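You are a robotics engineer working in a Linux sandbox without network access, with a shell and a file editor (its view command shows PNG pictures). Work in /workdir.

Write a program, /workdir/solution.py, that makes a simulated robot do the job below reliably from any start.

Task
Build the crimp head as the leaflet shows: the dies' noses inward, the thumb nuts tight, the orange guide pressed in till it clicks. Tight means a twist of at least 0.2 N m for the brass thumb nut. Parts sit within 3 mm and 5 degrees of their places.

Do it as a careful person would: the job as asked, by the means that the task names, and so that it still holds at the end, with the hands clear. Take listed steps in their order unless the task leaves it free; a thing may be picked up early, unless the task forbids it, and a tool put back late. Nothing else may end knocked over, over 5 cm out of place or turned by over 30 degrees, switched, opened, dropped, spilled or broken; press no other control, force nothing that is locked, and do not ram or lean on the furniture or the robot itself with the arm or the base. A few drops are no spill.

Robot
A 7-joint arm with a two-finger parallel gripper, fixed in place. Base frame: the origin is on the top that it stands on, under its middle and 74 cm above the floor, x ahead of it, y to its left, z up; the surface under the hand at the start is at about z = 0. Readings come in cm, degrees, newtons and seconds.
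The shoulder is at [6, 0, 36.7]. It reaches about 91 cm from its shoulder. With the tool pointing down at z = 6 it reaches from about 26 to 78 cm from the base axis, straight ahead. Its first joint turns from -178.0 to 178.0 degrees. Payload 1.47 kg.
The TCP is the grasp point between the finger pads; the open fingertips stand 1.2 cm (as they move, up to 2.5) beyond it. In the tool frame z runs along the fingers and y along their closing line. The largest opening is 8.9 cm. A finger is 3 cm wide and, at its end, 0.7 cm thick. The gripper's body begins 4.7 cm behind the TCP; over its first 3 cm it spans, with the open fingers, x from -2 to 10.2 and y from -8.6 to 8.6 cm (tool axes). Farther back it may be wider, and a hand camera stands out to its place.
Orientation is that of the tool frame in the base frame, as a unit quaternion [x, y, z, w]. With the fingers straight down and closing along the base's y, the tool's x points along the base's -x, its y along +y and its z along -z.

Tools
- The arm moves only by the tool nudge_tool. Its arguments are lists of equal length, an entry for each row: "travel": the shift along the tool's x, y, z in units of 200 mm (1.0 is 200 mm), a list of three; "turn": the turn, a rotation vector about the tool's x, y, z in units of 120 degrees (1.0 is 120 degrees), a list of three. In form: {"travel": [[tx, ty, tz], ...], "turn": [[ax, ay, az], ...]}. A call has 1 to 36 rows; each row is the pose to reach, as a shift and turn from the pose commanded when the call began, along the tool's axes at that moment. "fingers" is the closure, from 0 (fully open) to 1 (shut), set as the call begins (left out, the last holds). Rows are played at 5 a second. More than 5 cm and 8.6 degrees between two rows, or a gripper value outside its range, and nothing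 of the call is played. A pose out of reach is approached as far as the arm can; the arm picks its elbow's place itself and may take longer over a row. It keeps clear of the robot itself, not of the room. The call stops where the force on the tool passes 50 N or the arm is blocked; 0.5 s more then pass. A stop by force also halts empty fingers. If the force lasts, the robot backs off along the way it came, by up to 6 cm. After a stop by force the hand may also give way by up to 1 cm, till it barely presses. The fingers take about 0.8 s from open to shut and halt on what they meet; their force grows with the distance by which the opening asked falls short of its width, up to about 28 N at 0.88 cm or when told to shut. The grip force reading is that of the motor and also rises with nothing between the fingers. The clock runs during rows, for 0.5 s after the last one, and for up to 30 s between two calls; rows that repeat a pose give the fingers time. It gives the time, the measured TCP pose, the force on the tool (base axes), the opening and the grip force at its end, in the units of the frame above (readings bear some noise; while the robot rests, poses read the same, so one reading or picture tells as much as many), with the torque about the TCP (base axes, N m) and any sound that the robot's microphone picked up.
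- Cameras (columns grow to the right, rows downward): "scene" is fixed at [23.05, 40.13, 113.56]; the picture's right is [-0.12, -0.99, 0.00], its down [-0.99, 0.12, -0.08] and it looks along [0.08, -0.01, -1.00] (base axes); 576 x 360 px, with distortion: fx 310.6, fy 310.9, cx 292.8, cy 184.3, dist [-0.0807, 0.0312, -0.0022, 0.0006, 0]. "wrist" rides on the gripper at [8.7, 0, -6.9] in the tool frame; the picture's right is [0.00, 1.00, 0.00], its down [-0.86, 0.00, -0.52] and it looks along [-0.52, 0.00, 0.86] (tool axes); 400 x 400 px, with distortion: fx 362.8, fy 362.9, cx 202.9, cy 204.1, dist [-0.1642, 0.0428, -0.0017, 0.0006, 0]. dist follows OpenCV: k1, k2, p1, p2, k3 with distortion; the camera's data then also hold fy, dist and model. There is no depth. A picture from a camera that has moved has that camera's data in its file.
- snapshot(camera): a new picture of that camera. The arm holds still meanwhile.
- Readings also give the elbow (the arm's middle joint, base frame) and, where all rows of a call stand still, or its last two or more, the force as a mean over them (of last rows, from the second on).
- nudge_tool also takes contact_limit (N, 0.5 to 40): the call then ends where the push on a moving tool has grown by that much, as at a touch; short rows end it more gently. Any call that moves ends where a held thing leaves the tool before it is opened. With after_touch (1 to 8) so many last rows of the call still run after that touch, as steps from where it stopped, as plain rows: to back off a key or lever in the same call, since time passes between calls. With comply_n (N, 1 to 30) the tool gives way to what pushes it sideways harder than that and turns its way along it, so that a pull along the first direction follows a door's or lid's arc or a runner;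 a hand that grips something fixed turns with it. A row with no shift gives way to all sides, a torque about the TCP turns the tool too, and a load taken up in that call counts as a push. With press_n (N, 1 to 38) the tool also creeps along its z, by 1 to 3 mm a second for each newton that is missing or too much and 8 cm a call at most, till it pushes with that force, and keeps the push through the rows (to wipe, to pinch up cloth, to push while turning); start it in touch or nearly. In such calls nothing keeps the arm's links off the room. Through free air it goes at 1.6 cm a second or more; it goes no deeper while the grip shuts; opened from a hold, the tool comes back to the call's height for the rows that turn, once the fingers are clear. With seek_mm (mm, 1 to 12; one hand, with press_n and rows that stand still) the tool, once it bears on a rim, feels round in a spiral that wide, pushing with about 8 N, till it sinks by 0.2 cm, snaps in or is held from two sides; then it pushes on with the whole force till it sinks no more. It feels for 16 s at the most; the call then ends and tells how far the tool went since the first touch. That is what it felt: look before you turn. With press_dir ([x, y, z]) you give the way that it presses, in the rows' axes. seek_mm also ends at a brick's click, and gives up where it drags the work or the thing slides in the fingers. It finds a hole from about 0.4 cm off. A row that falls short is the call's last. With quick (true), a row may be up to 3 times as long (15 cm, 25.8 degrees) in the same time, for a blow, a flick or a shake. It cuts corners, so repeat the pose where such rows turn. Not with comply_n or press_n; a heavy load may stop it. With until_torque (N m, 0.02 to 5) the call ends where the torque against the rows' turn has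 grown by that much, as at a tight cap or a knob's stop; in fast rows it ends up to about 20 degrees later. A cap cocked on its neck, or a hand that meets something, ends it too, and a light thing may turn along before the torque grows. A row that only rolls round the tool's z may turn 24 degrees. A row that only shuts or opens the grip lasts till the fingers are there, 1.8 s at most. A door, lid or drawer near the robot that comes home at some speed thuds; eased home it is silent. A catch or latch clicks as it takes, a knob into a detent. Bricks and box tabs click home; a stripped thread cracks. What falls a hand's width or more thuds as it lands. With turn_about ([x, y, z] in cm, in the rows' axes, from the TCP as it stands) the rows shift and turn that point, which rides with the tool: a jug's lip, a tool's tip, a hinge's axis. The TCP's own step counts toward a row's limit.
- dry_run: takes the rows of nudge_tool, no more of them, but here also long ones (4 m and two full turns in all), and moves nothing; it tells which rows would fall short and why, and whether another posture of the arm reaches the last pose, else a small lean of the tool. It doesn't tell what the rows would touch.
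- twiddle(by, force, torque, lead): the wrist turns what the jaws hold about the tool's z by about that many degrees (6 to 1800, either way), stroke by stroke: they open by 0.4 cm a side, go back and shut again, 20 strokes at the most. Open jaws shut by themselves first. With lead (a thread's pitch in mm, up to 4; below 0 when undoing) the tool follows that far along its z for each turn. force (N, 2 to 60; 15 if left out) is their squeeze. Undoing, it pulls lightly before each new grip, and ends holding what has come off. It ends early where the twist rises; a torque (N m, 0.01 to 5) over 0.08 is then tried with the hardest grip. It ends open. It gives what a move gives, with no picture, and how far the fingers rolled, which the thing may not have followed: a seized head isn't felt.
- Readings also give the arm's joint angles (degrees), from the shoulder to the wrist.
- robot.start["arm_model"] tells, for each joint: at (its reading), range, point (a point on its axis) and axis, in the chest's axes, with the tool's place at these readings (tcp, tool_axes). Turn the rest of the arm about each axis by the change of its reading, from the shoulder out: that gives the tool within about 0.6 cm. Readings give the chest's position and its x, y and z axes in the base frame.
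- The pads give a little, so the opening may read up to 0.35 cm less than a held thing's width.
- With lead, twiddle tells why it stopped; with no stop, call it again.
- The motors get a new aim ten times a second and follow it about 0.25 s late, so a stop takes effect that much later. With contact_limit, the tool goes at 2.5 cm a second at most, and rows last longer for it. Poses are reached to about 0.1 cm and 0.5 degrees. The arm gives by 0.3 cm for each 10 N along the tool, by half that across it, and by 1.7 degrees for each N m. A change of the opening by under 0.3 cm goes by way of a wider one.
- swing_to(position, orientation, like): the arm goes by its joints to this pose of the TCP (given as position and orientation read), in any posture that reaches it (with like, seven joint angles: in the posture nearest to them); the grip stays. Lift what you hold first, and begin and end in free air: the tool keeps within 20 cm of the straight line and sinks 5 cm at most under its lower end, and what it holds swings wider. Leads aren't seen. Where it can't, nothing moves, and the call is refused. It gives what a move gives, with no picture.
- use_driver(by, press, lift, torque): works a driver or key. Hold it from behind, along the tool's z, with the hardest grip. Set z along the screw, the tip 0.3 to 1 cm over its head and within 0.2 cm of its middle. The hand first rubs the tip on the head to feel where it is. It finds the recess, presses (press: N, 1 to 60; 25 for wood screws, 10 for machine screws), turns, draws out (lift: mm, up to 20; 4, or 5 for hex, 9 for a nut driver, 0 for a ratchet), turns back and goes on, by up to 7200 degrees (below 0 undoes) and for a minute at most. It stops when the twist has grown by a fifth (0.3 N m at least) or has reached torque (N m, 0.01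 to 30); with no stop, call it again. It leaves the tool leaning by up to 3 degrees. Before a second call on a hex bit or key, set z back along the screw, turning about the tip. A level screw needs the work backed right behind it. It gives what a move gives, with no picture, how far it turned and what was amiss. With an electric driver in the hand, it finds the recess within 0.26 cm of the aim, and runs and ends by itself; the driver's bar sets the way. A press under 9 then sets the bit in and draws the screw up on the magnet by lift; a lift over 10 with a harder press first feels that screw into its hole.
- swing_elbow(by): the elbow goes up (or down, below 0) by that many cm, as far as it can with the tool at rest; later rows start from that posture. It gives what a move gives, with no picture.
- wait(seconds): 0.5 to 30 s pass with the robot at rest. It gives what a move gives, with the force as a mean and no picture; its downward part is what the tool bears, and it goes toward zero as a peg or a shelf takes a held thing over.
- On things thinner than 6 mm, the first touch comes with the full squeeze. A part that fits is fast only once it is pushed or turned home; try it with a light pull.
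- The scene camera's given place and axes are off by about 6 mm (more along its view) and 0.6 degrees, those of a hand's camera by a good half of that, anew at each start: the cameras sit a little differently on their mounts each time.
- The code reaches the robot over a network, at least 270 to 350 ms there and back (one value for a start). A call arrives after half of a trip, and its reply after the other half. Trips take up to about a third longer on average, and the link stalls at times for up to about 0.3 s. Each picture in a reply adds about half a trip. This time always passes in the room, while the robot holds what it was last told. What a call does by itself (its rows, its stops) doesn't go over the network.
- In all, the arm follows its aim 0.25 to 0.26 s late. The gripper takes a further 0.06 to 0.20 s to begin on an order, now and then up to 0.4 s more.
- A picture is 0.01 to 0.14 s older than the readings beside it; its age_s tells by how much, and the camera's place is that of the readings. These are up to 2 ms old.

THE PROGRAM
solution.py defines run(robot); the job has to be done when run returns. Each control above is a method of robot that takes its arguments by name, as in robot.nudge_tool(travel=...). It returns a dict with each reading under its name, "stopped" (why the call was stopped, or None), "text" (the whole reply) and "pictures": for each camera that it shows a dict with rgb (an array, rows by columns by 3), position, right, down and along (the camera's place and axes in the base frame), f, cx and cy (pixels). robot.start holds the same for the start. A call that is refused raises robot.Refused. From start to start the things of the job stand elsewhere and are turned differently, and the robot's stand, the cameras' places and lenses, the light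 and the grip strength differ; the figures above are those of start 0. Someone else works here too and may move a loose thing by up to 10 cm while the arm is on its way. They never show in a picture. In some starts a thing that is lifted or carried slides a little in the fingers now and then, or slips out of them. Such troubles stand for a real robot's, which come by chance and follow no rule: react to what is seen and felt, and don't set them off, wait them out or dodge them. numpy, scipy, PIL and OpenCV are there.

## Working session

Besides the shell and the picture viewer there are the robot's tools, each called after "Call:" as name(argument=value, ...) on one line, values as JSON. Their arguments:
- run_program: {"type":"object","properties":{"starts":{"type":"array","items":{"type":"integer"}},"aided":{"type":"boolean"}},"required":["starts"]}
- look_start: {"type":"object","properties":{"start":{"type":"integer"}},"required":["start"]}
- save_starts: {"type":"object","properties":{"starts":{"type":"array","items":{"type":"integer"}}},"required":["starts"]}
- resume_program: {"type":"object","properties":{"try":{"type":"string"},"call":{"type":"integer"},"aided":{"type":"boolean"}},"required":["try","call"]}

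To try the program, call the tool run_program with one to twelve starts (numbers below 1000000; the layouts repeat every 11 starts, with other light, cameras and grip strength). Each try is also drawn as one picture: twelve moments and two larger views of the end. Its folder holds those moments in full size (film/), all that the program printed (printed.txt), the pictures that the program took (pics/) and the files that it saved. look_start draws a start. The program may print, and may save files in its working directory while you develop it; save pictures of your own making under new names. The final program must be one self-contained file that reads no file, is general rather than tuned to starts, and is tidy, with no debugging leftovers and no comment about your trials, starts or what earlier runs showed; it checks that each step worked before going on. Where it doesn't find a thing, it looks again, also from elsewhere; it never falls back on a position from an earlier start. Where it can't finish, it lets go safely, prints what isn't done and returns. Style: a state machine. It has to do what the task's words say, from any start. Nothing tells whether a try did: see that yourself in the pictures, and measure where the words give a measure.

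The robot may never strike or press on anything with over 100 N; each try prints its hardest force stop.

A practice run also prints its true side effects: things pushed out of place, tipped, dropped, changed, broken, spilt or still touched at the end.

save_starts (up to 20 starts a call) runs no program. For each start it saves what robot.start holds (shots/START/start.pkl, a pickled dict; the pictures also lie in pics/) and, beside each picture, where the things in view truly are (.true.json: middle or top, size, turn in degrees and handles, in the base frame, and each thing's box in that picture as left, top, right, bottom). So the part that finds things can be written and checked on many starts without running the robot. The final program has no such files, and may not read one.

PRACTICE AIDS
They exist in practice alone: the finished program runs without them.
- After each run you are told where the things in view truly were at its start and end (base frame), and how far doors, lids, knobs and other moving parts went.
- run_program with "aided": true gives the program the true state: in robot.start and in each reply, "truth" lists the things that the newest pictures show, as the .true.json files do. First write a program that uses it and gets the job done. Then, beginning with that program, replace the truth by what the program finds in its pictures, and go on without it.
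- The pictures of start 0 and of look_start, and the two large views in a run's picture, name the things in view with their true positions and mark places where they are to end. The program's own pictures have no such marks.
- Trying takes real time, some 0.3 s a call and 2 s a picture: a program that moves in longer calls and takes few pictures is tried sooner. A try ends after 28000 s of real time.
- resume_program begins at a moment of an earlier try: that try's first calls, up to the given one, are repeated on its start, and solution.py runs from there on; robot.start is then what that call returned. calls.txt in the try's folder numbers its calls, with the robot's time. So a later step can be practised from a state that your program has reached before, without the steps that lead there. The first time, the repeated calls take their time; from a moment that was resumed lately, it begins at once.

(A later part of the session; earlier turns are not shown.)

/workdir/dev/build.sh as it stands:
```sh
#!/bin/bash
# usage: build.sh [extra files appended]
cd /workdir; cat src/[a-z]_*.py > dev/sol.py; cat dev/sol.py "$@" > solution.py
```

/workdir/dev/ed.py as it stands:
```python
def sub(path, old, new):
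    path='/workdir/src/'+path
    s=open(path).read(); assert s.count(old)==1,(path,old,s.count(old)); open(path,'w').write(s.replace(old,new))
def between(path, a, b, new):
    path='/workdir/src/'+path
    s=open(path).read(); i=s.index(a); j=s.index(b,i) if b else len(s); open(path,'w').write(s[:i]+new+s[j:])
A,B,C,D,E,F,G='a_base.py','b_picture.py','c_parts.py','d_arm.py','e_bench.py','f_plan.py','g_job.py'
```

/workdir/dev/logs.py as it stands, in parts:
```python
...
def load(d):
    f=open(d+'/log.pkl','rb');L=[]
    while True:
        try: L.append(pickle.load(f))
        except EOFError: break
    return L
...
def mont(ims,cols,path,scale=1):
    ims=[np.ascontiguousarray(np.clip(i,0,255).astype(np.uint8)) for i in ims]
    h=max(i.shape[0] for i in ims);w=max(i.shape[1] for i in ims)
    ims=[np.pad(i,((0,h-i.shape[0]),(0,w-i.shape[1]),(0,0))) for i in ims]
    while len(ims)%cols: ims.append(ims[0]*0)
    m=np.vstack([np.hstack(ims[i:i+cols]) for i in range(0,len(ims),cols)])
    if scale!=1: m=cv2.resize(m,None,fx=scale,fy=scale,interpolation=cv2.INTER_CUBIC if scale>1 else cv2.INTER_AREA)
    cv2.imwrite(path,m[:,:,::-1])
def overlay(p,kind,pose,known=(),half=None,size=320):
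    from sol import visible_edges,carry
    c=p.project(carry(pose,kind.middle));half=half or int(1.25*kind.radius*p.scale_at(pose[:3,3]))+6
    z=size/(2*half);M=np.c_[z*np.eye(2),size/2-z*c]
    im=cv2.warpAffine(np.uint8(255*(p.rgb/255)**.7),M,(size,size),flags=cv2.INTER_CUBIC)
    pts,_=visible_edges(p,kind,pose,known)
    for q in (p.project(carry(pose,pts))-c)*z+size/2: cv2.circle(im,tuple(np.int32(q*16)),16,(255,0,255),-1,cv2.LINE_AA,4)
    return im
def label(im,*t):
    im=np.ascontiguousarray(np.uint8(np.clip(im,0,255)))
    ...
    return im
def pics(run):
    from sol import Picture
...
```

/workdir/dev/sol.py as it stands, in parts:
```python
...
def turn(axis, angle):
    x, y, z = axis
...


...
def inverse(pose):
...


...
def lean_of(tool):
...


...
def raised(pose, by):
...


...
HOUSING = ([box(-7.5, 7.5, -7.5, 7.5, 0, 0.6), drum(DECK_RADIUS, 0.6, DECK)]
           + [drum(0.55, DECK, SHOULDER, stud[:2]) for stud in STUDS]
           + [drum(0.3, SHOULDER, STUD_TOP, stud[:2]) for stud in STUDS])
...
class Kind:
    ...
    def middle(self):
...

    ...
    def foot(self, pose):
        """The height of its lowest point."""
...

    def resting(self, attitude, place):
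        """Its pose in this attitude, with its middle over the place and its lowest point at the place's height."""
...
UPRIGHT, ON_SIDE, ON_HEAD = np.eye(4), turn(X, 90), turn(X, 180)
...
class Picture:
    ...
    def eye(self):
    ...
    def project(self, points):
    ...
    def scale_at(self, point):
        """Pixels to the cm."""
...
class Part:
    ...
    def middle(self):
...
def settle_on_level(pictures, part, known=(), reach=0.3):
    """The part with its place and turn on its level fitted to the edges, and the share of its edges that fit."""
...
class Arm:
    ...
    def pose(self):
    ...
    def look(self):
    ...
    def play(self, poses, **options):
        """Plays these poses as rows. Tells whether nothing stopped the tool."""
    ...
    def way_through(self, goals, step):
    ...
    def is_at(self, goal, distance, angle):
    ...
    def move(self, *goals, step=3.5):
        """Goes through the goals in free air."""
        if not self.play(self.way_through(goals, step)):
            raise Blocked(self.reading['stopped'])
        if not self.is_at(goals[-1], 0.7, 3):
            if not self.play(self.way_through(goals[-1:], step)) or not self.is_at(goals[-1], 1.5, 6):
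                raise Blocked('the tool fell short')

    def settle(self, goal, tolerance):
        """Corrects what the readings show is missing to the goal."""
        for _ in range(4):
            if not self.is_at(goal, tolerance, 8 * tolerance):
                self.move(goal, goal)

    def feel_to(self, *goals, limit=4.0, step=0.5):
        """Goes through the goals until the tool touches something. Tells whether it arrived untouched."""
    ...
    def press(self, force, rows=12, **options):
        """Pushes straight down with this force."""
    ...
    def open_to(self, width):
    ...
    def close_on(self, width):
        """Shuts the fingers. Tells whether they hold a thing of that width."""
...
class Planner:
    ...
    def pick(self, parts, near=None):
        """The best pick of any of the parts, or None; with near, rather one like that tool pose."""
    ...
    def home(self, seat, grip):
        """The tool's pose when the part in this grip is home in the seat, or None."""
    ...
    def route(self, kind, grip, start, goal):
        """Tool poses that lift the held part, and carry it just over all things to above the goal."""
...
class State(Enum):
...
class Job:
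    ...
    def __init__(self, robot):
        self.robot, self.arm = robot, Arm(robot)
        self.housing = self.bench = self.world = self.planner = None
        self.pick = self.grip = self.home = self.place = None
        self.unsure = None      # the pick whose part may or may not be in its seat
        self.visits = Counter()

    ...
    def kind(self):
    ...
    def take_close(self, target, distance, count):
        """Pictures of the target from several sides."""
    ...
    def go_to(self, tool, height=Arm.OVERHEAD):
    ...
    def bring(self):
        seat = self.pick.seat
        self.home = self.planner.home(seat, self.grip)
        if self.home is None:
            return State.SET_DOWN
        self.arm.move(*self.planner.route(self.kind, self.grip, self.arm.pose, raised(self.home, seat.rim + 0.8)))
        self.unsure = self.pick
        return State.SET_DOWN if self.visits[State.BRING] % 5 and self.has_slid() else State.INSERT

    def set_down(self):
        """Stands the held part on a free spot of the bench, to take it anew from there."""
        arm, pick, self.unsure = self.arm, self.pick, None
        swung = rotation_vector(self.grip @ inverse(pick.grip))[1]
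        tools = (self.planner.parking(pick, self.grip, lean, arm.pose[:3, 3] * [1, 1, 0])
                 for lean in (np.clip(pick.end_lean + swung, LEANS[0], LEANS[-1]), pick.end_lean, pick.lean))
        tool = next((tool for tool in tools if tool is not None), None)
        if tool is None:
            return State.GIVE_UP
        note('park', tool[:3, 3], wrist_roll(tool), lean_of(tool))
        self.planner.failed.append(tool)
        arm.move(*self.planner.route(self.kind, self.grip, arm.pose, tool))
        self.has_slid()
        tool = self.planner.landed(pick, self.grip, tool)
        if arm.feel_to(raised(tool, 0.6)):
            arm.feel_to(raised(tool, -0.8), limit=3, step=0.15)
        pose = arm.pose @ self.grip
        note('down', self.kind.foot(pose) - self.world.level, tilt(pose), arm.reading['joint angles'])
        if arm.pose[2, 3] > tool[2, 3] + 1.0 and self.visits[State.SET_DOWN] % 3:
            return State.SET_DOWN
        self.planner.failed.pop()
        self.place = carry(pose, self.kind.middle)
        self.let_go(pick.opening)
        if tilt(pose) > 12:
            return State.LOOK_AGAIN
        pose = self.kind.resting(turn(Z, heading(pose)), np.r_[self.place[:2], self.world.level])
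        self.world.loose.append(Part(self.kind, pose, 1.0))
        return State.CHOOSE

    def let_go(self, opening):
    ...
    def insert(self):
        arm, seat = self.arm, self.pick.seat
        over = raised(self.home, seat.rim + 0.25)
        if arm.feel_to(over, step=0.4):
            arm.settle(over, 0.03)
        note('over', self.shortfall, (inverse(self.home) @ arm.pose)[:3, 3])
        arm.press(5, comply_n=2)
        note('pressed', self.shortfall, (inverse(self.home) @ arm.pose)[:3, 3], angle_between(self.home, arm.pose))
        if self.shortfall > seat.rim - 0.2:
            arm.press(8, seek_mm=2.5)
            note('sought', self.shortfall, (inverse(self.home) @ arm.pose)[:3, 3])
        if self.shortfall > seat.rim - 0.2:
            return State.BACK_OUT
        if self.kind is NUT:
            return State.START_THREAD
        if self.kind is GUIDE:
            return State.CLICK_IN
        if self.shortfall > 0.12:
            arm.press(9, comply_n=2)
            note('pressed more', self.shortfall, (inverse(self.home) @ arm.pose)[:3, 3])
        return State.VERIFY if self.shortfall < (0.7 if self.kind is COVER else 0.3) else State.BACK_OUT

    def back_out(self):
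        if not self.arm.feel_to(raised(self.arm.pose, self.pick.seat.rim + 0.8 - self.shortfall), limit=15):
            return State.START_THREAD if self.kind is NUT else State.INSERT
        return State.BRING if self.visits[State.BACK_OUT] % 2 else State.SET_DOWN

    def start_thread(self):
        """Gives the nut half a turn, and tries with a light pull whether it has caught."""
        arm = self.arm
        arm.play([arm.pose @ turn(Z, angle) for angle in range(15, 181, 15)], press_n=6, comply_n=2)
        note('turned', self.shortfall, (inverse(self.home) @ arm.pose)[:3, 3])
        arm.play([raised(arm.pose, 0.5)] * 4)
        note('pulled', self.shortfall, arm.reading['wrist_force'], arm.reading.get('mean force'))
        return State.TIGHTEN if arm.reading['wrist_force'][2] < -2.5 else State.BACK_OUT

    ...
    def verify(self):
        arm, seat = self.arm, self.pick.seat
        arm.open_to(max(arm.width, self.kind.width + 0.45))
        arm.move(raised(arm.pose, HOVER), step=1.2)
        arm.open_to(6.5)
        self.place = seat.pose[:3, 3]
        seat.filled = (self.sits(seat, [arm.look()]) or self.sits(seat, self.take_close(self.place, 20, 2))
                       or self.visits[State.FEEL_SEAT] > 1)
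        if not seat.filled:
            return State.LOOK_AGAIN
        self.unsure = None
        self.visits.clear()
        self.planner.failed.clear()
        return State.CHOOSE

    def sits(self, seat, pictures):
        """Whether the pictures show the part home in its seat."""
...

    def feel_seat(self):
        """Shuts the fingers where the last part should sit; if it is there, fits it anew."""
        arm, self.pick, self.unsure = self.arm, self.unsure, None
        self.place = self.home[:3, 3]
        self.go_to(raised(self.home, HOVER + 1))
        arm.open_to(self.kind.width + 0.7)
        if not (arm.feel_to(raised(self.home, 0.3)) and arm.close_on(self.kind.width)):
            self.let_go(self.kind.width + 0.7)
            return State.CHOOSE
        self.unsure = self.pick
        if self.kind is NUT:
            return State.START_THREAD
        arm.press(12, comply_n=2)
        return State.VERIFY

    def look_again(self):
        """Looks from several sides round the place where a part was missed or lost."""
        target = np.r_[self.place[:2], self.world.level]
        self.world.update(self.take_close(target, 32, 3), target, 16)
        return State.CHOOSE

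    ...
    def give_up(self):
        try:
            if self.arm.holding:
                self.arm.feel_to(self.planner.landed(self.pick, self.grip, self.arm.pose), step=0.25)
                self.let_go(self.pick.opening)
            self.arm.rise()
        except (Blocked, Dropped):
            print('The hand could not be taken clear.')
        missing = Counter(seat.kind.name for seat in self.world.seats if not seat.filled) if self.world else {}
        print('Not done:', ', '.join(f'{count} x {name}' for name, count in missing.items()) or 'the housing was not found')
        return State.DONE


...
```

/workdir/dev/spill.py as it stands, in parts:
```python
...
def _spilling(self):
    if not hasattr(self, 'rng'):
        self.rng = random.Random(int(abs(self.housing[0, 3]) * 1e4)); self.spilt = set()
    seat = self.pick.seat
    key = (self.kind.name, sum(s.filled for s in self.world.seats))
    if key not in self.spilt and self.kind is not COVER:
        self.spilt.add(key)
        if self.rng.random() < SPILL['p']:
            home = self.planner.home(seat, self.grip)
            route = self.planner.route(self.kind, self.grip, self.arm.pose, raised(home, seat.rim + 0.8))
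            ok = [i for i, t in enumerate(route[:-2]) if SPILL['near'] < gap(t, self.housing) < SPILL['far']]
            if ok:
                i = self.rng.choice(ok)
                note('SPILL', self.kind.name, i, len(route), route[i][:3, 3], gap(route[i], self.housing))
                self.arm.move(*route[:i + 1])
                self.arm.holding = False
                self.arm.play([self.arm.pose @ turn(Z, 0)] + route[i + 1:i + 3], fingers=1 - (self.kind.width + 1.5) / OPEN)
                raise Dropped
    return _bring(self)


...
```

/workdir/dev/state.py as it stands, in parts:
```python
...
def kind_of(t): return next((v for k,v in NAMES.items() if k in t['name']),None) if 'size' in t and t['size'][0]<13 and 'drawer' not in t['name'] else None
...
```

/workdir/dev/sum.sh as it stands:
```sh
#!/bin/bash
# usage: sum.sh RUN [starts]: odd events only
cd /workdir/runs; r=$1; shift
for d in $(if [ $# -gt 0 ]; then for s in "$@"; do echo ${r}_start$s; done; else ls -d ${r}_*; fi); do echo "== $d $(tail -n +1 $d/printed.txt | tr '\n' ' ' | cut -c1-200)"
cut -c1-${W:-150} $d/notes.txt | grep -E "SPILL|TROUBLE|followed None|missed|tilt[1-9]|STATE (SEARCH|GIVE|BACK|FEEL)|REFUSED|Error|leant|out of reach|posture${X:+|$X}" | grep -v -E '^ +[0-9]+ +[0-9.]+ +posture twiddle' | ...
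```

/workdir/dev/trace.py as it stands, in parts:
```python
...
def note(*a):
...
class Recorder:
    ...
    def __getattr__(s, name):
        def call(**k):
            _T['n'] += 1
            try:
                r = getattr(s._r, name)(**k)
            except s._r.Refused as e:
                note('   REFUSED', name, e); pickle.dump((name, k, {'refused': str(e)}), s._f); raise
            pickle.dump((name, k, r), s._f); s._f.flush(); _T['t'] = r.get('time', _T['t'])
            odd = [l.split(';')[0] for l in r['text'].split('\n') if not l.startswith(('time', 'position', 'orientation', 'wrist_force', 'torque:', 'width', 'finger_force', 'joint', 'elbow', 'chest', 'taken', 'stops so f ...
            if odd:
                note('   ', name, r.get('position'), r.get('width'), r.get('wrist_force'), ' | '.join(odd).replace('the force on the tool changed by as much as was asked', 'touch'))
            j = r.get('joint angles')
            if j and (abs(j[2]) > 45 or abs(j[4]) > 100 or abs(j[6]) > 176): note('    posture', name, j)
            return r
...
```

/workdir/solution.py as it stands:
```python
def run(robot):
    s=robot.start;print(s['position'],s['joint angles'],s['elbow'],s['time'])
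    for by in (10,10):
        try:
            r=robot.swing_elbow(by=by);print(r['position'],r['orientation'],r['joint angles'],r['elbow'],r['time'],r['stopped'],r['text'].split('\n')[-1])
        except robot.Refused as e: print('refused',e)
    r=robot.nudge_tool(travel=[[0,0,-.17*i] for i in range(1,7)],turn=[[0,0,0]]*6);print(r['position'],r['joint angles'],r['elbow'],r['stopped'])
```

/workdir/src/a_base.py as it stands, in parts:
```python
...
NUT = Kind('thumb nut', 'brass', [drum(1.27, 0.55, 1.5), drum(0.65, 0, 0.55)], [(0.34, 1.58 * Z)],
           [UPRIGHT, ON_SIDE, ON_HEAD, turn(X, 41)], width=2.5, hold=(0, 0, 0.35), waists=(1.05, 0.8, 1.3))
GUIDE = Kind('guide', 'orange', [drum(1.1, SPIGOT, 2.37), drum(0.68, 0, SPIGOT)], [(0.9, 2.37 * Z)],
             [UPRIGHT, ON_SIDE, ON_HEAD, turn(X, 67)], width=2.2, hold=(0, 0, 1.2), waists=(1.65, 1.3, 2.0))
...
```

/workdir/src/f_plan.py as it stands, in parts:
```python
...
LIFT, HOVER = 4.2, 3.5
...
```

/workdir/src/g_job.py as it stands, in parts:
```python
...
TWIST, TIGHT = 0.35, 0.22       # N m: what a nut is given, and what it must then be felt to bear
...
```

```bash
cd /workdir/runs; grep -v -E "posture|STATE (CHOOSE|APPR|GRASP|BRING|INSERT|VERIFY|SET_D|RECOV|LOOK)|followed \[| over | grip | slid |touch$" 017_start131/notes.txt | sed -E "s/(cover|thumb nut|guide)\[[^;]*;//g; s/gone.*//" | cut -c1-150 | awk '$1>40' | head -75
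```

```text
  52   88.2   seen (13.0s) die[39.8  4.8] t0 m0.78; die[48.7  6. ] t0 m0.76; bush[51.  10.8] t90 m0.80; 
  52   88.2 pick <bush m0.80 at [51.01 10.77  0.98] tilt90 roll51 lean0>0 w2.0 c12.6 bench>
  63  117.2 park [61.48 10.61  2.69] 49.52 -5.00
  67  129.1 down 0.01 89.96 [19.1, 45.8, -7.5, 106.5, 3.5, 24.9, 49.6]
  82  153.0   seen (11.4s) die[48.7  6. ] t0 m0.78; bush[61.1 10.8] t90 m0.80; die[72.6  7.2] t0 m0.76; 
  82  153.0 pick <bush m0.80 at [61.1  10.84  0.98] tilt90 roll-131 lean30>-60 w2.0 c6.1 bench>
  93  183.5 park [61.38 10.43  2.55] 51.70 -60.00
  98  201.7 down 0.09 0.33 [85.6, 89.3, -56.5, 116.5, 15.1, 5.1, 93.7]
 100  205.7 pick <bush m1.00 at [62.99  9.    1.13] tilt0 roll0 lean0>0 w2.0 c0.1 seat0>
 120  239.4 pressed 0.01 [-0.06 -0.01 -0.01] 0.26
 124  244.3 sits bush 0.77 0.05
 124  244.3 pick <die m0.77 at [24.33 23.61  1.7 ] tilt0 roll12 lean0>0 w1.2 c0.0 seat5>
 142  273.9 pressed -0.03 [ 0.01 -0.02  0.03] 0.32
 146  278.7 sits die 0.79 -0.03
 146  278.7 BLIND
 155  292.9 sits die 0.60 -0.02
 155  292.9 BLIND
 167  312.4   seen (5.9s)   die[48.7  5.9] t0 m0.75; die[39.9  4.7] t0 m0.75; 
 167  312.4 STATE FEEL_SEAT
 173  331.8 STATE SEARCH
 189  351.8   seen (61.2s)  die[37.8 37.1] t0 m0.84;  die[48.8  6. ] t0 m0.82; die[39.9  4.8] t0 m0.82; die[46.3 39.5] t0 m0.82;  die[72.6  7.2] t0 m0
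 189  351.8 STATE SEARCH
 199  395.2   seen (39.0s)   die[37.7 37.1] t0 m0.84; die[46.3 39.5] t0 m0.81;   die[72.6  7.2] t0 m0.79;  die[48.8  6. ] t0 m0.76; die[ 5.7 20.3] t63
 199  395.2 pick <die m0.84 at [37.75 37.06  1.7 ] tilt0 roll-56 lean0>0 w1.2 c0.7 seat2>
 217  455.1 pressed 0.01 [-0.01  0.02 -0.01] 0.04
 221  460.5 sits die 0.62 0.05
 221  460.5 STATE SEARCH
 237  481.7   seen (47.1s)   die[48.8  6.1] t0 m0.83; die[46.3 39.5] t0 m0.82; die[40.   4.8] t0 m0.82; die[72.6  7.2] t0 m0.82;    
 237  481.7 STATE SEARCH
 247  525.9   seen (33.4s)   die[72.6  7.2] t0 m0.81;  die[40.   4.8] t0 m0.79; die[46.3 39.5] t0 m0.79;   die[48.8  6.1] t0 m0.77; die[ 5.7 20.3] t63
 247  525.9 pick <die m0.79 at [46.28 39.52  1.7 ] tilt0 roll41 lean0>0 w1.2 c0.9 seat1>
 256  571.2 SPILL die 1 14 [45.63 38.49  8.79] 19.43
 258  574.9 TROUBLE Dropped()
 272  597.8   seen (6.5s)    die[44.7 40. ] t90 m0.72; 
 272  597.8 pick <die m0.77 at [48.79  6.08  1.7 ] tilt0 roll1 lean0>0 w1.2 c1.1 seat1>
 292  638.1 pressed -0.01 [-0.05 -0.03  0.01] 0.14
 296  642.5 sits die 0.58 0.04
 296  642.5 STATE SEARCH
 312  660.6   seen (48.3s)   die[72.6  7.2] t0 m0.82;  die[39.9  4.8] t0 m0.81;   die[44.7 40.1] t90 m0.81; 
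 312  660.6 STATE SEARCH
 322  704.3   seen (34.2s)    die[72.6  7.2] t0 m0.80;  die[40.   4.8] t0 m0.78; die[44.7 40.1] t90 m0.81;  die[ 5.7 20.3] t63 m0.58; 
 322  704.3 pick <die m0.78 at [39.98  4.78  1.7 ] tilt0 roll1 lean0>0 w1.2 c2.2 seat4>
 331  754.0 SPILL die 1 26 [40.68  5.5   8.8 ] 14.39
 333  757.5    REFUSED nudge_tool row 2 steps farther than a row can; nothing moved
 333  757.5 TROUBLE Blocked(Refused('row 2 steps farther than a row can; nothing moved'))
 336  763.8     nudge_tool [40.78, 5.62, 28.19] 8.86 [-0.6, -0.4, -0.5] heard: thud
 347  780.9   seen (12.1s) die[40.3  4.5] t0 m0.81;   
 347  780.9 pick <die m0.81 at [40.31  4.5   1.7 ] tilt0 roll-56 lean0>0 w1.2 c1.6 seat4>
 366  826.9 pressed -0.02 [-0.1   0.02  0.02] 0.23
 370  831.6 sits die 0.55 0.00
 370  831.6 STATE SEARCH
 386  853.6   seen (48.8s)   die[72.6  7.2] t0 m0.82;    die[44.7 40.1] t90 m0.81; 
 386  853.6 STATE SEARCH
 396  897.9   seen (36.1s)    die[72.6  7.2] t0 m0.78;   die[44.7 40.1] t90 m0.81; die[ 5.7 20.3] t63 m0.58; die[  6.1 -20.8] t63 m0.55; 
 396  897.9 pick <die m0.78 at [72.58  7.19  1.7 ] tilt0 roll67 lean-20>-20 w3.6 c5.4 bench>
 404  942.5 park [64.47  9.2   4.22] 20.27 -20.00
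 408  951.9 down -0.01 0.15 [7.8, 44.3, -1.4, 110.9, -43.8, 7.7, 61.1]
 410  954.7 pick <die m1.00 at [64.96  9.04  1.7 ] tilt0 roll-69 lean0>0 w1.2 c0.1 seat5>
 421  974.3     nudge_tool [58.5, 11.74, 8.75] 0.00 [-0.7, 1.1, 0.3] stopped in row 12: the held thing left the tool
 421  974.3 TROUBLE Dropped()
 435  995.8   seen (7.7s) die[62.5  9.5] t0 m0.77; 
 435  995.8 pick <die m0.77 at [62.5   9.55  1.7 ] tilt0 roll-44 lean0>0 w1.2 c0.1 seat5>
 445 1024.4     nudge_tool [47.13, 14.61, 8.77] 0.00 [0.2, -0.3, -0.2] stopped in row 21: the held thing left the tool
 445 1024.4 TROUBLE Dropped()
 459 1047.4   seen (6.9s)  die[51.4 13.7] t0 m0.78; 
 459 1047.4 pick <die m0.78 at [51.4  13.74  1.7 ] tilt0 roll51 lean0>0 w1.2 c0.1 seat5>
 473 1079.1 pressed 3.41 [-0.07 -0.07 -3.41] 0.35
 474 1096.3     nudge_tool [38.56, 17.02, 10.22] 1.20 [-0.4, 1.9, 7.6] the tool went since the first touch: [0.19, 0.06, 0.0]
 474 1096.3 sought 3.40 [-0.21 -0.23 -3.39]
 474 1096.3 STATE BACK_OUT
 477 1102.5 pressed 3.27 [-0.26 -0.29 -3.26] 0.97
 478 1119.5     nudge_tool [38.55, 17.22, 10.07] 1.20 [-2.1, -2.7, 8.6] the tool went since the first touch: [-0.1, 0.17, 0.0]
 478 1119.5 sought 3.25 [-0.38 -0.12 -3.24]
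 478 1119.5 STATE BACK_OUT
 481 1125.4 pressed 3.07 [-0.35 -0.08 -3.06] 0.75
```

```bash
cd /workdir/dev; cat > drops.py <<'E'
from state import *
import glob,re
for d in sorted(glob.glob('/workdir/runs/'+sys.argv[1]+'_*')):
    N=open(d+'/notes.txt').read().split('\n')
    try: h=pickle.load(open(d+'/cal.pkl','rb'))[0]
    except FileNotFoundError: continue
    L=None;o=[]
    for n,l in enumerate(N):
        if 'TROUBLE Dropped' in l and not any('SPILL' in x for x in N[n-3:n]):
            L=L or load(d);c=int(l.split()[0]);kind=[x for x in N[:n] if 'pick <' in x][-1].split('<')[1].split()[0]
            seen=next((x for x in N[n:] if ' seen (' in x),'')
            o.append('%s %.0f'%(kind,np.linalg.norm(np.array(L[c][2]['position'][:2])-h[:2,3])))
    if o: print(d[-12:],'; '.join(o))
E
python drops.py "01[4567]"
```

```text
014_start101 die 9
014_start103 die 12; die 16; thumb 17
014_start106 die 11
014_start107 bush 8
014_start109 die 12
/014_start11 die 7; die 8
015_start112 die 4; die 21
015_start113 bush 19
016_start117 die 4; thumb 5; thumb 27
016_start121 die 20; thumb 16; thumb 11; thumb 13; thumb 11; thumb 16; thumb 16; thumb 21; thumb 16
016_start123 die 2; thumb 25
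017_start125 die 19; guide 11
017_start126 bush 9
017_start128 thumb 5; thumb 21
017_start131 die 20; die 9
```

```bash
cd /workdir/dev; python - <<'E'
from ed import *
sub(D,'''        """Goes through the goals in free air."""
        if not self.play(''','''        """Goes through the goals in free air."""
        self.lift_elbow()
        if not self.play(''')
sub(D,'''    def settle(self, goal''','''    def lift_elbow(self):
        """Brings back an elbow that has wandered to the side, where it could meet a wall."""
        if abs(self.reading['joint angles'][2]) > 25:
            self.call(self.robot.swing_elbow, by=25)

    def follow_route(self, poses):
        """Goes through the poses; in short legs if the tool's lean changes much, since the elbow wanders then."""
        legs = 1 + int(np.ptp([lean_of(pose) for pose in poses]) // 20)
        for leg in np.array_split(poses, legs):
            self.move(*leg)
        self.lift_elbow()

    def settle(self, goal''')
sub(G,"self.arm.move(*self.planner.route(self.kind, self.grip, self.arm.pose, raised(self.home, seat.rim + 0.8)))","self.arm.follow_route(self.planner.route(self.kind, self.grip, self.arm.pose, raised(self.home, seat.rim + 0.8)))")
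sub(G,"arm.move(*self.planner.route(self.kind, self.grip, arm.pose, tool))","arm.follow_route(self.planner.route(self.kind, self.grip, arm.pose, tool))")
sub(G,"""        arm.press(5, comply_n=2)
        note('pressed',""","""        if self.shortfall > seat.rim + 0.6:
            return State.BACK_OUT
        arm.press(5, comply_n=2)
        note('pressed',""")
sub(G,"if not self.arm.feel_to(raised(self.arm.pose, self.pick.seat.rim + 0.8 - self.shortfall), limit=15):",
      "if not self.arm.feel_to(raised(self.arm.pose, max(0.8, self.pick.seat.rim + 0.8 - self.shortfall)), limit=15):")
between(G,"        seat.filled = (self.sits(seat","        self.unsure = None\n        self.visits.clear()","""        seat.filled = (self.sits(seat, [arm.look()]) or self.sits(seat, self.take_close(self.place, 20, 2))
                       or self.visits[State.FEEL_SEAT] > 0)
        if not seat.filled:
            return State.FEEL_SEAT
""")
between(G,"    def feel_seat(self):","    def look_again",'''    def feel_seat(self):
        """Shuts the fingers where the last part should sit; if it is there, fits it anew."""
        arm, self.pick, self.unsure = self.arm, self.unsure, None
        self.place, opening, over = self.home[:3, 3], self.kind.width + 1, raised(self.home, 2)
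        self.go_to(raised(self.home, HOVER + 1))
        arm.open_to(opening)
        for stop in (over, self.home):
            if arm.feel_to(stop):
                arm.settle(stop, 0.05)
        note('felt', (inverse(self.home) @ arm.pose)[:3, 3])
        if not (arm.is_at(self.home, 0.5, 3) and arm.close_on(self.kind.width)):
            self.let_go(opening)
            return State.LOOK_AGAIN
        self.unsure = self.pick
        if self.kind is NUT:
            return State.START_THREAD
        arm.press(20 if self.kind is GUIDE else 9, comply_n=2)
        return State.VERIFY

''')
sub(G,"range(15, 181, 15)], press_n=6, comply_n=2)","range(15, 181, 15)], press_n=6, comply_n=2, until_torque=TWIST)")
sub(G,"""            if self.arm.holding:
                self.arm.feel_to(self.planner.landed""","""            if self.arm.holding:
                self.set_down()
            if self.arm.holding:
                self.arm.feel_to(self.planner.landed""")
import re
s=open('spill.py').read().replace("self.arm.play([self.arm.pose @ turn(Z, 0)] + route[i + 1:i + 3], fingers","self.arm.play([self.arm.pose] + self.arm.way_through(route[i + 1:i + 3], 3.5), fingers");open('spill.py','w').write(s)
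s=open('trace.py').read().replace("'chest', 'taken',","'chest', 'taken', 'hardest',");open('trace.py','w').write(s)
E
sed -i 's/|leant|/|leant|felt|/' sum.sh; cd ../runs; for s in 125 126 127 128; do grep -h -A14 "STATE FEEL_SEAT" 017_start$s/notes.txt | grep -v -E "posture|seen|CHOOSE" | cut -c1-110 | head -6; done; cd ..; N=30 W=140 X="down " dev/sum.sh 017 125 128 | grep -v -E "posture|SEARCH|Dropped"
```

```text
 171  316.1 STATE FEEL_SEAT
 178  336.8 STATE VERIFY
 182  342.1 sits die 0.54 -0.12
 182  342.1 STATE APPROACH
 182  342.1 pick <die m0.78 at [59.58 28.7   1.75] tilt0 roll-77 lean0>0 w1.2 c1.1 seat1>
 187  351.7 followed [59.58 28.65  1.75]
 242  463.8 STATE FEEL_SEAT
 249  485.8 STATE VERIFY
 253  491.2 sits die 0.57 0.03
 253  491.2 STATE APPROACH
 253  491.2 pick <die m0.78 at [30.02  9.9   1.69] tilt0 roll34 lean0>0 w1.2 c1.9 seat6>
 258  508.2 followed [30.02  9.95  1.69]
 112  183.8 STATE FEEL_SEAT
 119  203.1 STATE VERIFY
 123  208.2 sits die 0.52 -0.05
 123  208.2 STATE APPROACH
 123  208.2 pick <die m0.83 at [52.38 23.52  1.69] tilt0 roll133 lean0>0 w1.2 c0.6 seat5>
 128  217.5 followed [52.34 23.46  1.69]
 210  387.8 STATE FEEL_SEAT
 217  413.2 STATE VERIFY
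 221  418.7 sits die 0.49 -0.14
 221  418.7 STATE APPROACH
 221  418.7 pick <die m0.76 at [60.4   6.46  1.7 ] tilt0 roll47 lean0>0 w1.2 c1.2 seat6>
 226  430.2 followed [60.5   6.31  1.7 ]
== 017_start125 The crimp head is built. calls 977 time 2530.6 
  26   39.6 pick <bush m0.83 at [32.28  3.45  1.18] tilt180 roll-58 lean30>-60 w2.0 c13.8 bench>
  39   74.8 SPILL bush 0 10 [32.32  3.48  8.08] 14.22
  76  156.1 STATE BACK_OUT
  83  167.9 down -0.03 0.09 [33.2, 29.4, -0.7, 140.4, 3.2, 2.8, -2.6]
 126  241.2 down -0.12 0.06 [16.7, 27.7, 15.0, 138.2, -30.3, 14.8, 43.7]
 171  316.1 STATE FEEL_SEAT
 222  415.7 down 0.01 0.14 [16.6, 49.4, -15.7, 112.3, 3.0, -2.8, 26.6]
 262  504.6 down -0.09 0.04 [8.0, 44.6, -11.9, 102.7, 14.4, 35.8, -9.4]
 301  576.5 down 0.00 0.34 [5.3, 47.5, -5.9, 103.9, 12.1, 18.8, -8.1]
 341  648.8 down 0.02 0.16 [11.6, 48.3, -11.7, 108.9, -0.3, 5.1, 26.4]
 370  695.8 pick <die m0.67 at [66.45 -2.46  0.65] tilt90 roll108 lean30>-60 w3.6 c8.4 bench>
 383  733.9 down 0.28 0.22 [66.5, 85.1, -57.5, 110.5, -6.0, 7.4, 107.4]
 437  830.5 SPILL thumb nut 2 17 [47.94 24.08  8.11] 14.42
 508 1151.0 STATE FEEL_SEAT
 516 1175.8 STATE BACK_OUT
 518 1180.2     nudge_tool [44.87, 4.75, 8.84] 2.57 [-2.4, 2.8, 2.7] out of reach, approached as far as the arm can: row 10 (row 10: joint 7
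 519 1182.0 STATE BACK_OUT
 521 1184.7     nudge_tool [44.82, 4.79, 9.1] 2.57 [-2.1, 2.6, 0.1] out of reach, approached as far as the arm can: row 1 (row 1: joint 7 at
== 017_start128 The crimp head is built. calls 818 time 2129.9 
  60  104.9 SPILL die 3 13 [22.27 24.86  8.78] 13.53
  92  169.7 down -0.12 0.40 [60.2, 14.9, -1.5, 166.4, -2.0, -3.5, 1.8]
 127  226.1 SPILL die 13 25 [36.07 34.61  8.76] 14.61
 210  387.8 STATE FEEL_SEAT
 283  537.6 down -0.06 0.47 [18.7, 38.7, -5.4, 117.5, 7.2, 24.2, -4.7]
 352  653.8 STATE FEEL_SEAT
 373  699.5 missed 0.01 [0.04 0.01 0.02]
 397  751.8 SPILL thumb nut 10 19 [45.14 35.01  9.5 ] 18.12
 430  827.4 down -0.17 0.30 [50.8, 20.4, 2.0, 159.4, -24.0, 1.8, 17.8]
 477  929.3 STATE BACK_OUT
 493  975.8 down -0.38 0.36 [40.4, 35.9, 3.7, 126.1, -6.6, 18.4, 24.4]
 516 1030.6 STATE BACK_OUT
 533 1066.4 down -0.00 0.46 [37.0, 36.9, 5.1, 122.8, -8.1, 20.9, 25.5]
 545 1085.8 missed 2.47 [0.04 0.   0.05]
 573 1162.2 down -0.05 0.23 [9.9, 43.3, -0.5, 121.0, -10.2, -4.2, 8.9]
 603 1212.6 pick <thumb nut m0.78 at [58.87 11.62  0.99] tilt41 roll14 lean-5>35 w2.5 c2.4 bench>
 619 1253.7 down 0.15 1.07 [8.8, 51.7, 3.6, 92.6, -3.2, 70.8, 2.4]
 667 1493.3 down -0.07 0.24 [85.6, 26.4, -12.7, 147.2, 131.5, 3.8, -115.6]
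```

```bash
cd /workdir/runs; f() { awk -v a=$2 -v b=$3 '$1>=a && $1<=b' 017_start$1/notes.txt | grep -v -E "posture|STATE (CHOOSE|APPR|GRASP|BRING|INSERT|VERIFY|RECOV|LOOK)|followed \[" | sed "s/gone.*//" | cut -c1-135; echo; }; f 125 26 84; f 125 508 545 | head -24; f 128 440 560
```

```text
  26   39.6   seen (11.7s) die[64.6 -4.9] t0 m0.80; cover[20.9 12.1] t0 m0.79; bush[32.3  3.5] t180 m0.83; die[59.6 28.7] t0 m0.78; thu
  26   39.6 pick <bush m0.83 at [32.28  3.45  1.18] tilt180 roll-58 lean30>-60 w2.0 c13.8 bench>
  30   59.3 pick <bush m0.83 at [32.33  3.52  1.18] tilt0 roll0 lean0>0 w2.0 c1.0 seat0>
  39   74.8 grip 0.64 [-0.02 -0.01 -0.02] 1.96
  39   74.8 SPILL bush 0 10 [32.32  3.48  8.08] 14.22
  41   78.8 TROUBLE Dropped()
  55  101.4   seen (7.4s) guide[32.1 18.3] t0 m0.77; bush[35.  -4.6] t0 m0.76; cover[20.8 12.1] t0 m0.74; die[42.6 -3.2] t0 m0.70; 
  55  101.4 pick <bush m0.76 at [35.01 -4.57  1.18] tilt0 roll-105 lean0>0 w2.0 c2.2 seat0>
  66  130.2 grip 0.65 [-0.03 -0.   -0.04] 2.02
  68  135.1 slid 0.67 0.77 [-0.02  0.    0.08] 1.47
  73  142.2 over 1.46 [ 0.1   0.06 -1.46]
  74  145.5 pressed 1.06 [ 0.03  0.   -1.06] 0.27
  75  152.8     nudge_tool [45.29, 10.14, 6.58] 1.94 [-0.4, 0.6, -0.6] the tool went since the first touch: [0.36, 0.13, -0.55] | stopp
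  75  152.8 sought 0.51 [ 0.42 -0.01 -0.51]
  76  156.1 pressed more 0.48 [ 0.4  -0.   -0.48]
  76  156.1 STATE BACK_OUT
  79  159.2 slid 0.32 0.65 [-0.36  0.   -0.02] 7.39
  79  159.2 STATE SET_DOWN
  79  159.2 park [42.91 22.95  3.86] -0.00 -7.39
  81  162.6 slid 0.69 0.76 [-0.1   0.    0.04] 1.09
  83  167.9     nudge_tool [42.84, 22.91, 3.84] 1.94 [-0.1, 0.2, -0.3] stopped in row 7: touch
  83  167.9 down -0.03 0.09 [33.2, 29.4, -0.7, 140.4, 3.2, 2.8, -2.6]

 508 1151.0   seen (5.4s) 
 508 1151.0 STATE FEEL_SEAT
 514 1170.8 STATE START_THREAD
 515 1174.2 turned -0.34 [-0.29  0.    0.34]
 516 1175.8 pulled -0.34 [3.6, -3.4, -1.1] [2.15, -3.3, -0.13]
 516 1175.8 STATE BACK_OUT
 517 1177.4     nudge_tool [44.88, 4.54, 9.11] 2.55 [0.2, -0.7, 0.2] stopped in row 3: touch
 517 1177.4 STATE START_THREAD
 518 1180.2     nudge_tool [44.87, 4.75, 8.84] 2.57 [-2.4, 2.8, 2.7] out of reach, approached as far as the arm can: row 10 (row 10: jo
 518 1180.2 turned -0.33 [-0.03 -0.01  0.33]
 519 1182.0 pulled -0.33 [1.2, 2.5, -1.4] [1.18, 2.2, -1.59]
 519 1182.0 STATE BACK_OUT
 520 1183.6     nudge_tool [44.82, 4.78, 9.11] 2.57 [-2.3, 2.3, 0.2] stopped in row 4: touch
 520 1183.6 STATE START_THREAD
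 521 1184.7     nudge_tool [44.82, 4.79, 9.1] 2.57 [-2.1, 2.6, 0.1] out of reach, approached as far as the arm can: row 1 (row 1: joint
 521 1184.7 turned -0.07 [ 0.02 -0.06  0.07]
 522 1186.4 pulled -0.07 [4.1, 1.1, -13.7] [3.65, 1.17, -13.16]
 522 1186.4 STATE TIGHTEN
 526 1238.7     twiddle [44.83, 4.75, 9.47] 3.81 [-0.4, 0.3, 0.0] stopped: the twist at the wrist rose to the torque asked for
 526 1238.7 twiddled 0.30 354.00 the twist at the wrist rose to the torque asked for
 526 1238.7 STATE CHECK_TWIST
 529 1252.8     twiddle [44.84, 4.76, 9.56] 3.81 [0.7, 0.3, 1.1] stopped: the twist at the wrist rose to the torque asked for
 529 1252.8 twiddled 0.39 1.00 the twist at the wrist rose to the torque asked for
 532 1255.8 sits thumb nut 0.53 -0.02
 443  848.1 grip 0.52 [-0.01  0.04 -0.04] 2.52
 444  852.8     nudge_tool [30.28, 22.6, 11.23] 0.00 [0.3, -0.6, -0.2] stopped in row 15: the held thing left the tool
 444  852.8 TROUBLE Dropped()
 458  876.6   seen (2.2s) thumb nut[25.9 23.3] t0 m0.73; 
 458  876.6 pick <thumb nut m0.63 at [46.3  38.07  0.75] tilt0 roll0 lean0>0 w2.5 c1.1 seat8>
 468  897.0 grip 0.42 [-0.34  0.04  0.03] 2.52
 470  901.6 slid 0.36 0.38 [-0.15  0.    0.11] 1.54
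 475  908.7 over 1.19 [ 0.01  0.03 -1.19]
 476  912.0 pressed 0.84 [ 0.02  0.08 -0.84] 0.17
 477  929.3     nudge_tool [39.01, 23.19, 9.94] 2.48 [-2.1, -2.9, 8.1] the tool went since the first touch: [-0.33, 0.25, -0.12]
 477  929.3 sought 0.73 [ 0.43 -0.11 -0.72]
 477  929.3 STATE BACK_OUT
 484  938.5 over 1.23 [ 0.01  0.07 -1.23]
 485  941.8 pressed 0.75 [ 0.05  0.07 -0.75] 0.25
 486  958.9     nudge_tool [39.3, 23.21, 9.93] 2.48 [-1.3, -1.4, 6.8] the tool went since the first touch: [-0.04, 0.28, -0.03]
 486  958.9 sought 0.71 [ 0.31  0.16 -0.71]
 486  958.9 STATE START_THREAD
 487  962.2 turned 0.22 [ 0.37  0.15 -0.22]
 488  963.8 pulled 0.74 [0.1, -0.6, -0.7] [-0.23, -0.05, -0.38]
 488  963.8 STATE BACK_OUT
 489  965.1 STATE SET_DOWN
 489  965.1 park [39.29 33.18  2.87] 19.90 0.00
 491  970.1 slid 0.29 0.33 [-0.27 -0.    0.17] 2.41
 493  975.8     nudge_tool [39.22, 33.09, 2.54] 2.44 [-0.4, -0.6, 0.3] stopped in row 8: touch
 493  975.8 down -0.38 0.36 [40.4, 35.9, 3.7, 126.1, -6.6, 18.4, 24.4]
 495  979.0 pick <thumb nut m1.00 at [38.84 32.96  0.75] tilt0 roll15 lean0>0 w2.5 c0.0 seat8>
 507  998.1 grip 0.39 [-0.31  0.02  0.05] 2.48
 509 1003.1 slid 0.33 0.39 [-0.21 -0.    0.13] 1.12
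 514 1010.2 over 1.27 [-0.01 -0.06 -1.27]
 515 1013.5 pressed 0.89 [-0.04 -0.01 -0.89] 0.49
 516 1030.6     nudge_tool [39.14, 23.03, 10.09] 2.48 [-1.8, -1.2, 7.5] the tool went since the first touch: [-0.2, 0.25, -0.03]
 516 1030.6 sought 0.86 [ 0.27 -0.04 -0.86]
 516 1030.6 STATE BACK_OUT
 519 1033.4 slid 0.33 0.38 [-0.16  0.    0.12] 1.57
 524 1040.5 over 1.13 [ 0.04 -0.03 -1.13]
 525 1043.8 pressed 0.87 [ 0.03 -0.01 -0.87] 0.65
 526 1049.7     nudge_tool [38.93, 23.24, 9.56] 2.48 [0.1, 0.5, 0.6] the tool went since the first touch: [-0.34, 0.4, -0.54] | stopped
 526 1049.7 sought 0.33 [ 0.56 -0.1  -0.33]
 526 1049.7 STATE START_THREAD
 527 1053.0 turned -0.05 [-1.02  0.93  0.05]
 528 1054.6 pulled -0.02 [9.4, -9.9, -1.0] [8.75, -10.48, -1.12]
 528 1054.6 STATE BACK_OUT
 529 1056.3 STATE SET_DOWN
 529 1056.3 park [41.27 33.14  2.88] 19.90 0.00
 531 1060.9 slid 0.36 0.40 [ 0.1 -0.  -0.1] 0.27
 533 1066.4     nudge_tool [41.36, 32.97, 2.93] 2.48 [-0.1, 0.3, 0.9] stopped in row 7: touch
 533 1066.4 down -0.00 0.46 [37.0, 36.9, 5.1, 122.8, -8.1, 20.9, 25.5]
 535 1069.4 pick <thumb nut m1.00 at [41.   32.88  0.75] tilt0 roll15 lean0>0 w2.5 c0.0 seat9>
 545 1085.8 grip 0.35 [0. 0. 0.] 2.47
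 545 1085.8 missed 2.47 [0.04 0.   0.05]
 560 1111.0   seen (8.8s) thumb nut[41.2 33.1] t90 m0.77; 
 560 1111.0 pick <thumb nut m0.75 at [69.09 37.47  0.75] tilt0 roll15 lean-20>-20 w2.5 c3.3 bench>
```

```bash
cd /workdir/dev; ./build.sh dev/trace.py; cat > t12.py <<'E'
from state import *
import glob,re
np.set_printoptions(precision=2,suppress=True,linewidth=200)
ims=[]
def flipped(p): return Part(p.kind,p.kind.resting(p.pose@ON_HEAD,np.r_[p.middle[:2],p.kind.foot(p.pose)]))
for d in sorted(glob.glob('/workdir/runs/01[67]_*')):
    run=d.split('/')[-1]
    try: L,h,P=pics(run)
    except FileNotFoundError: continue
    o=[]
    for l in open(d+'/notes.txt'):
        if 'followed [' not in l: continue
        c=int(l.split()[0]);m=np.array(l.split('[')[1].split(']')[0].split(),float)
        T=[t for t in L[c][2]['truth'] if kind_of(t) in (NUT,GUIDE) and np.linalg.norm(np.array(t['centre'][:2])-m[:2])<1.2]
        if not T or 10<T[0]['tilt']<170: continue
        k=kind_of(T[0]);a=Part(k,k.resting(UPRIGHT,np.r_[m[:2],h[2,3]]));b=flipped(a)
        A,sa=settle_on_level([P[c]],a,[(HOUSING,h)],.5);B,sb=settle_on_level([P[c]],b,[(HOUSING,h)],.5)
        o.append('%s%s %.2f/%.2f'%(k.name[0],'!' if T[0]['tilt']>90 else '',sa,sb))
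        if T[0]['tilt']>90 or sb>sa-.12: ims+=[label(overlay(P[c],k,A.pose,size=200),run[-3:],c,T[0]['tilt']),overlay(P[c],k,B.pose,size=200)]
    if o: print(run[-3:],*o[:9],sep='  ')
mont(ims[:14],7,'/workdir/view/a.png')
E
python t12.py
```

```text
114  t 0.70/0.36  t 0.64/0.54  t 0.61/0.59  g 0.79/0.40
115  t 0.68/0.40  t 0.69/0.52  t 0.69/0.47  t 0.70/0.42  t 0.73/0.47  g 0.74/0.43
116  t 0.60/0.43  t 0.66/0.41  t 0.63/0.56  t 0.68/0.48  g 0.80/0.38
117  t 0.71/0.45  t 0.67/0.55  t 0.56/0.58  t 0.57/0.55  t 0.55/0.58  t! 0.26/0.55  t 0.56/0.58  g 0.80/0.38
119  t 0.63/0.45  t 0.59/0.59  t 0.63/0.60  t 0.66/0.46  g 0.81/0.36
120  t 0.71/0.37  t 0.67/0.53  t 0.68/0.43  g 0.80/0.34
121  t 0.61/0.44  t 0.63/0.37  t 0.61/0.50  t 0.64/0.40  t 0.65/0.36  t 0.67/0.43  t 0.64/0.38  t 0.63/0.31  t 0.60/0.36
122  t 0.67/0.43  t 0.66/0.38  t 0.68/0.36  t 0.67/0.41  t 0.64/0.51  t 0.66/0.41  t 0.65/0.39  t 0.65/0.44  g 0.81/0.40
123  t 0.61/0.57  t 0.55/0.51  t 0.68/0.57  t 0.63/0.48  g 0.74/0.42  g 0.66/0.34  g 0.81/0.44
124  t 0.64/0.35  t 0.65/0.46  t 0.67/0.46  t 0.66/0.49  t 0.64/0.47  t 0.64/0.46  t 0.66/0.48  t 0.65/0.39  t 0.65/0.49
125  t 0.61/0.39  t 0.52/0.51  t 0.50/0.49  t 0.59/0.45  t 0.59/0.42  t 0.60/0.40  t 0.59/0.41  t! 0.36/0.42  t 0.59/0.41
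126  t 0.70/0.40  t 0.69/0.40  t 0.65/0.45  t 0.73/0.32  t 0.77/0.57  t 0.71/0.39  g 0.77/0.42  g! 0.20/0.62  g 0.74/0.35
127  t 0.64/0.41  t 0.59/0.55  t 0.65/0.43  t 0.60/0.54  t! 0.36/0.56  t 0.65/0.45  g 0.76/0.45
128  t 0.56/0.45  t 0.64/0.44  t 0.67/0.38  t 0.69/0.42  t 0.62/0.53  t 0.55/0.58  t 0.57/0.44  t 0.62/0.49  t 0.68/0.40
```

View /workdir/view/a.png

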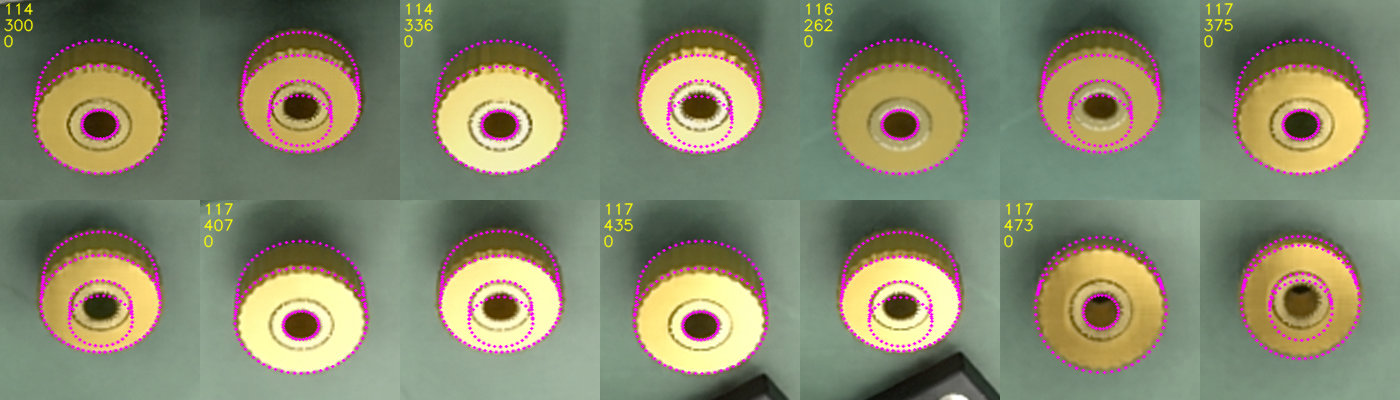

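```bash
cd /workdir/dev; python - <<'E'
from state import *
L,h,P=pics('017_start128');ims=[]
for c in [k for k in P if 400<k<412 or 458<k<472 or 500<k<510]:
    T=[t for t in L[c][2]['truth'] if kind_of(t) is NUT and np.linalg.norm(np.array(t['centre'][:2])-([46.3,38] if c<469 else [39,30]))<9]
    print(c,[(t['centre'],t['tilt']) for t in T])
    if T:
        p=P[c];q=p.project(np.array(T[0]['centre']));half=int(2*p.scale_at(np.array(T[0]['centre'])));z=100/half
        ims.append(label(cv2.warpAffine(np.uint8(255*(p.rgb/255)**.8),np.c_[z*np.eye(2),100-z*q],(200,200),flags=cv2.INTER_CUBIC),c))
mont(ims[:7],7,'/workdir/view/a.png')
E
awk '$1>=397 && $1<=432' ../runs/017_start128/notes.txt | grep -E "seen|pick|down" | cut -c1-170
```

```text
405 [([46.2, 37.6, 1.3], 90), ([53.3, 41.7, 0.8], 0)]
409 [([46.2, 37.6, 1.3], 90), ([53.3, 41.7, 0.8], 0)]
463 [([46.2, 37.6, 1.3], 90)]
468 [([46.1, 37.7, 1.3], 89)]
470 [([39.4, 22.7, 9.3], 90)]
507 [([39.0, 32.9, 1.2], 90)]
509 [([39.4, 22.3, 9.3], 90)]
 413  782.9   seen (8.4s) guide[47.2 17.9] t0 m0.78; thumb nut[53.3 41.8] t0 m0.77; thumb nut[46.3 38.1] t0 m0.63; gone ['thumb nut', 'guide']
 413  782.9 pick <thumb nut m0.77 at [53.26 41.78  0.75] tilt0 roll-15 lean0>0 w2.5 c0.8 seat9>
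 430  827.4 down -0.17 0.30 [50.8, 20.4, 2.0, 159.4, -24.0, 1.8, 17.8]
 432  830.4 pick <thumb nut m1.00 at [21.08 25.01  0.75] tilt0 roll0 lean0>0 w2.5 c0.0 seat9>
```

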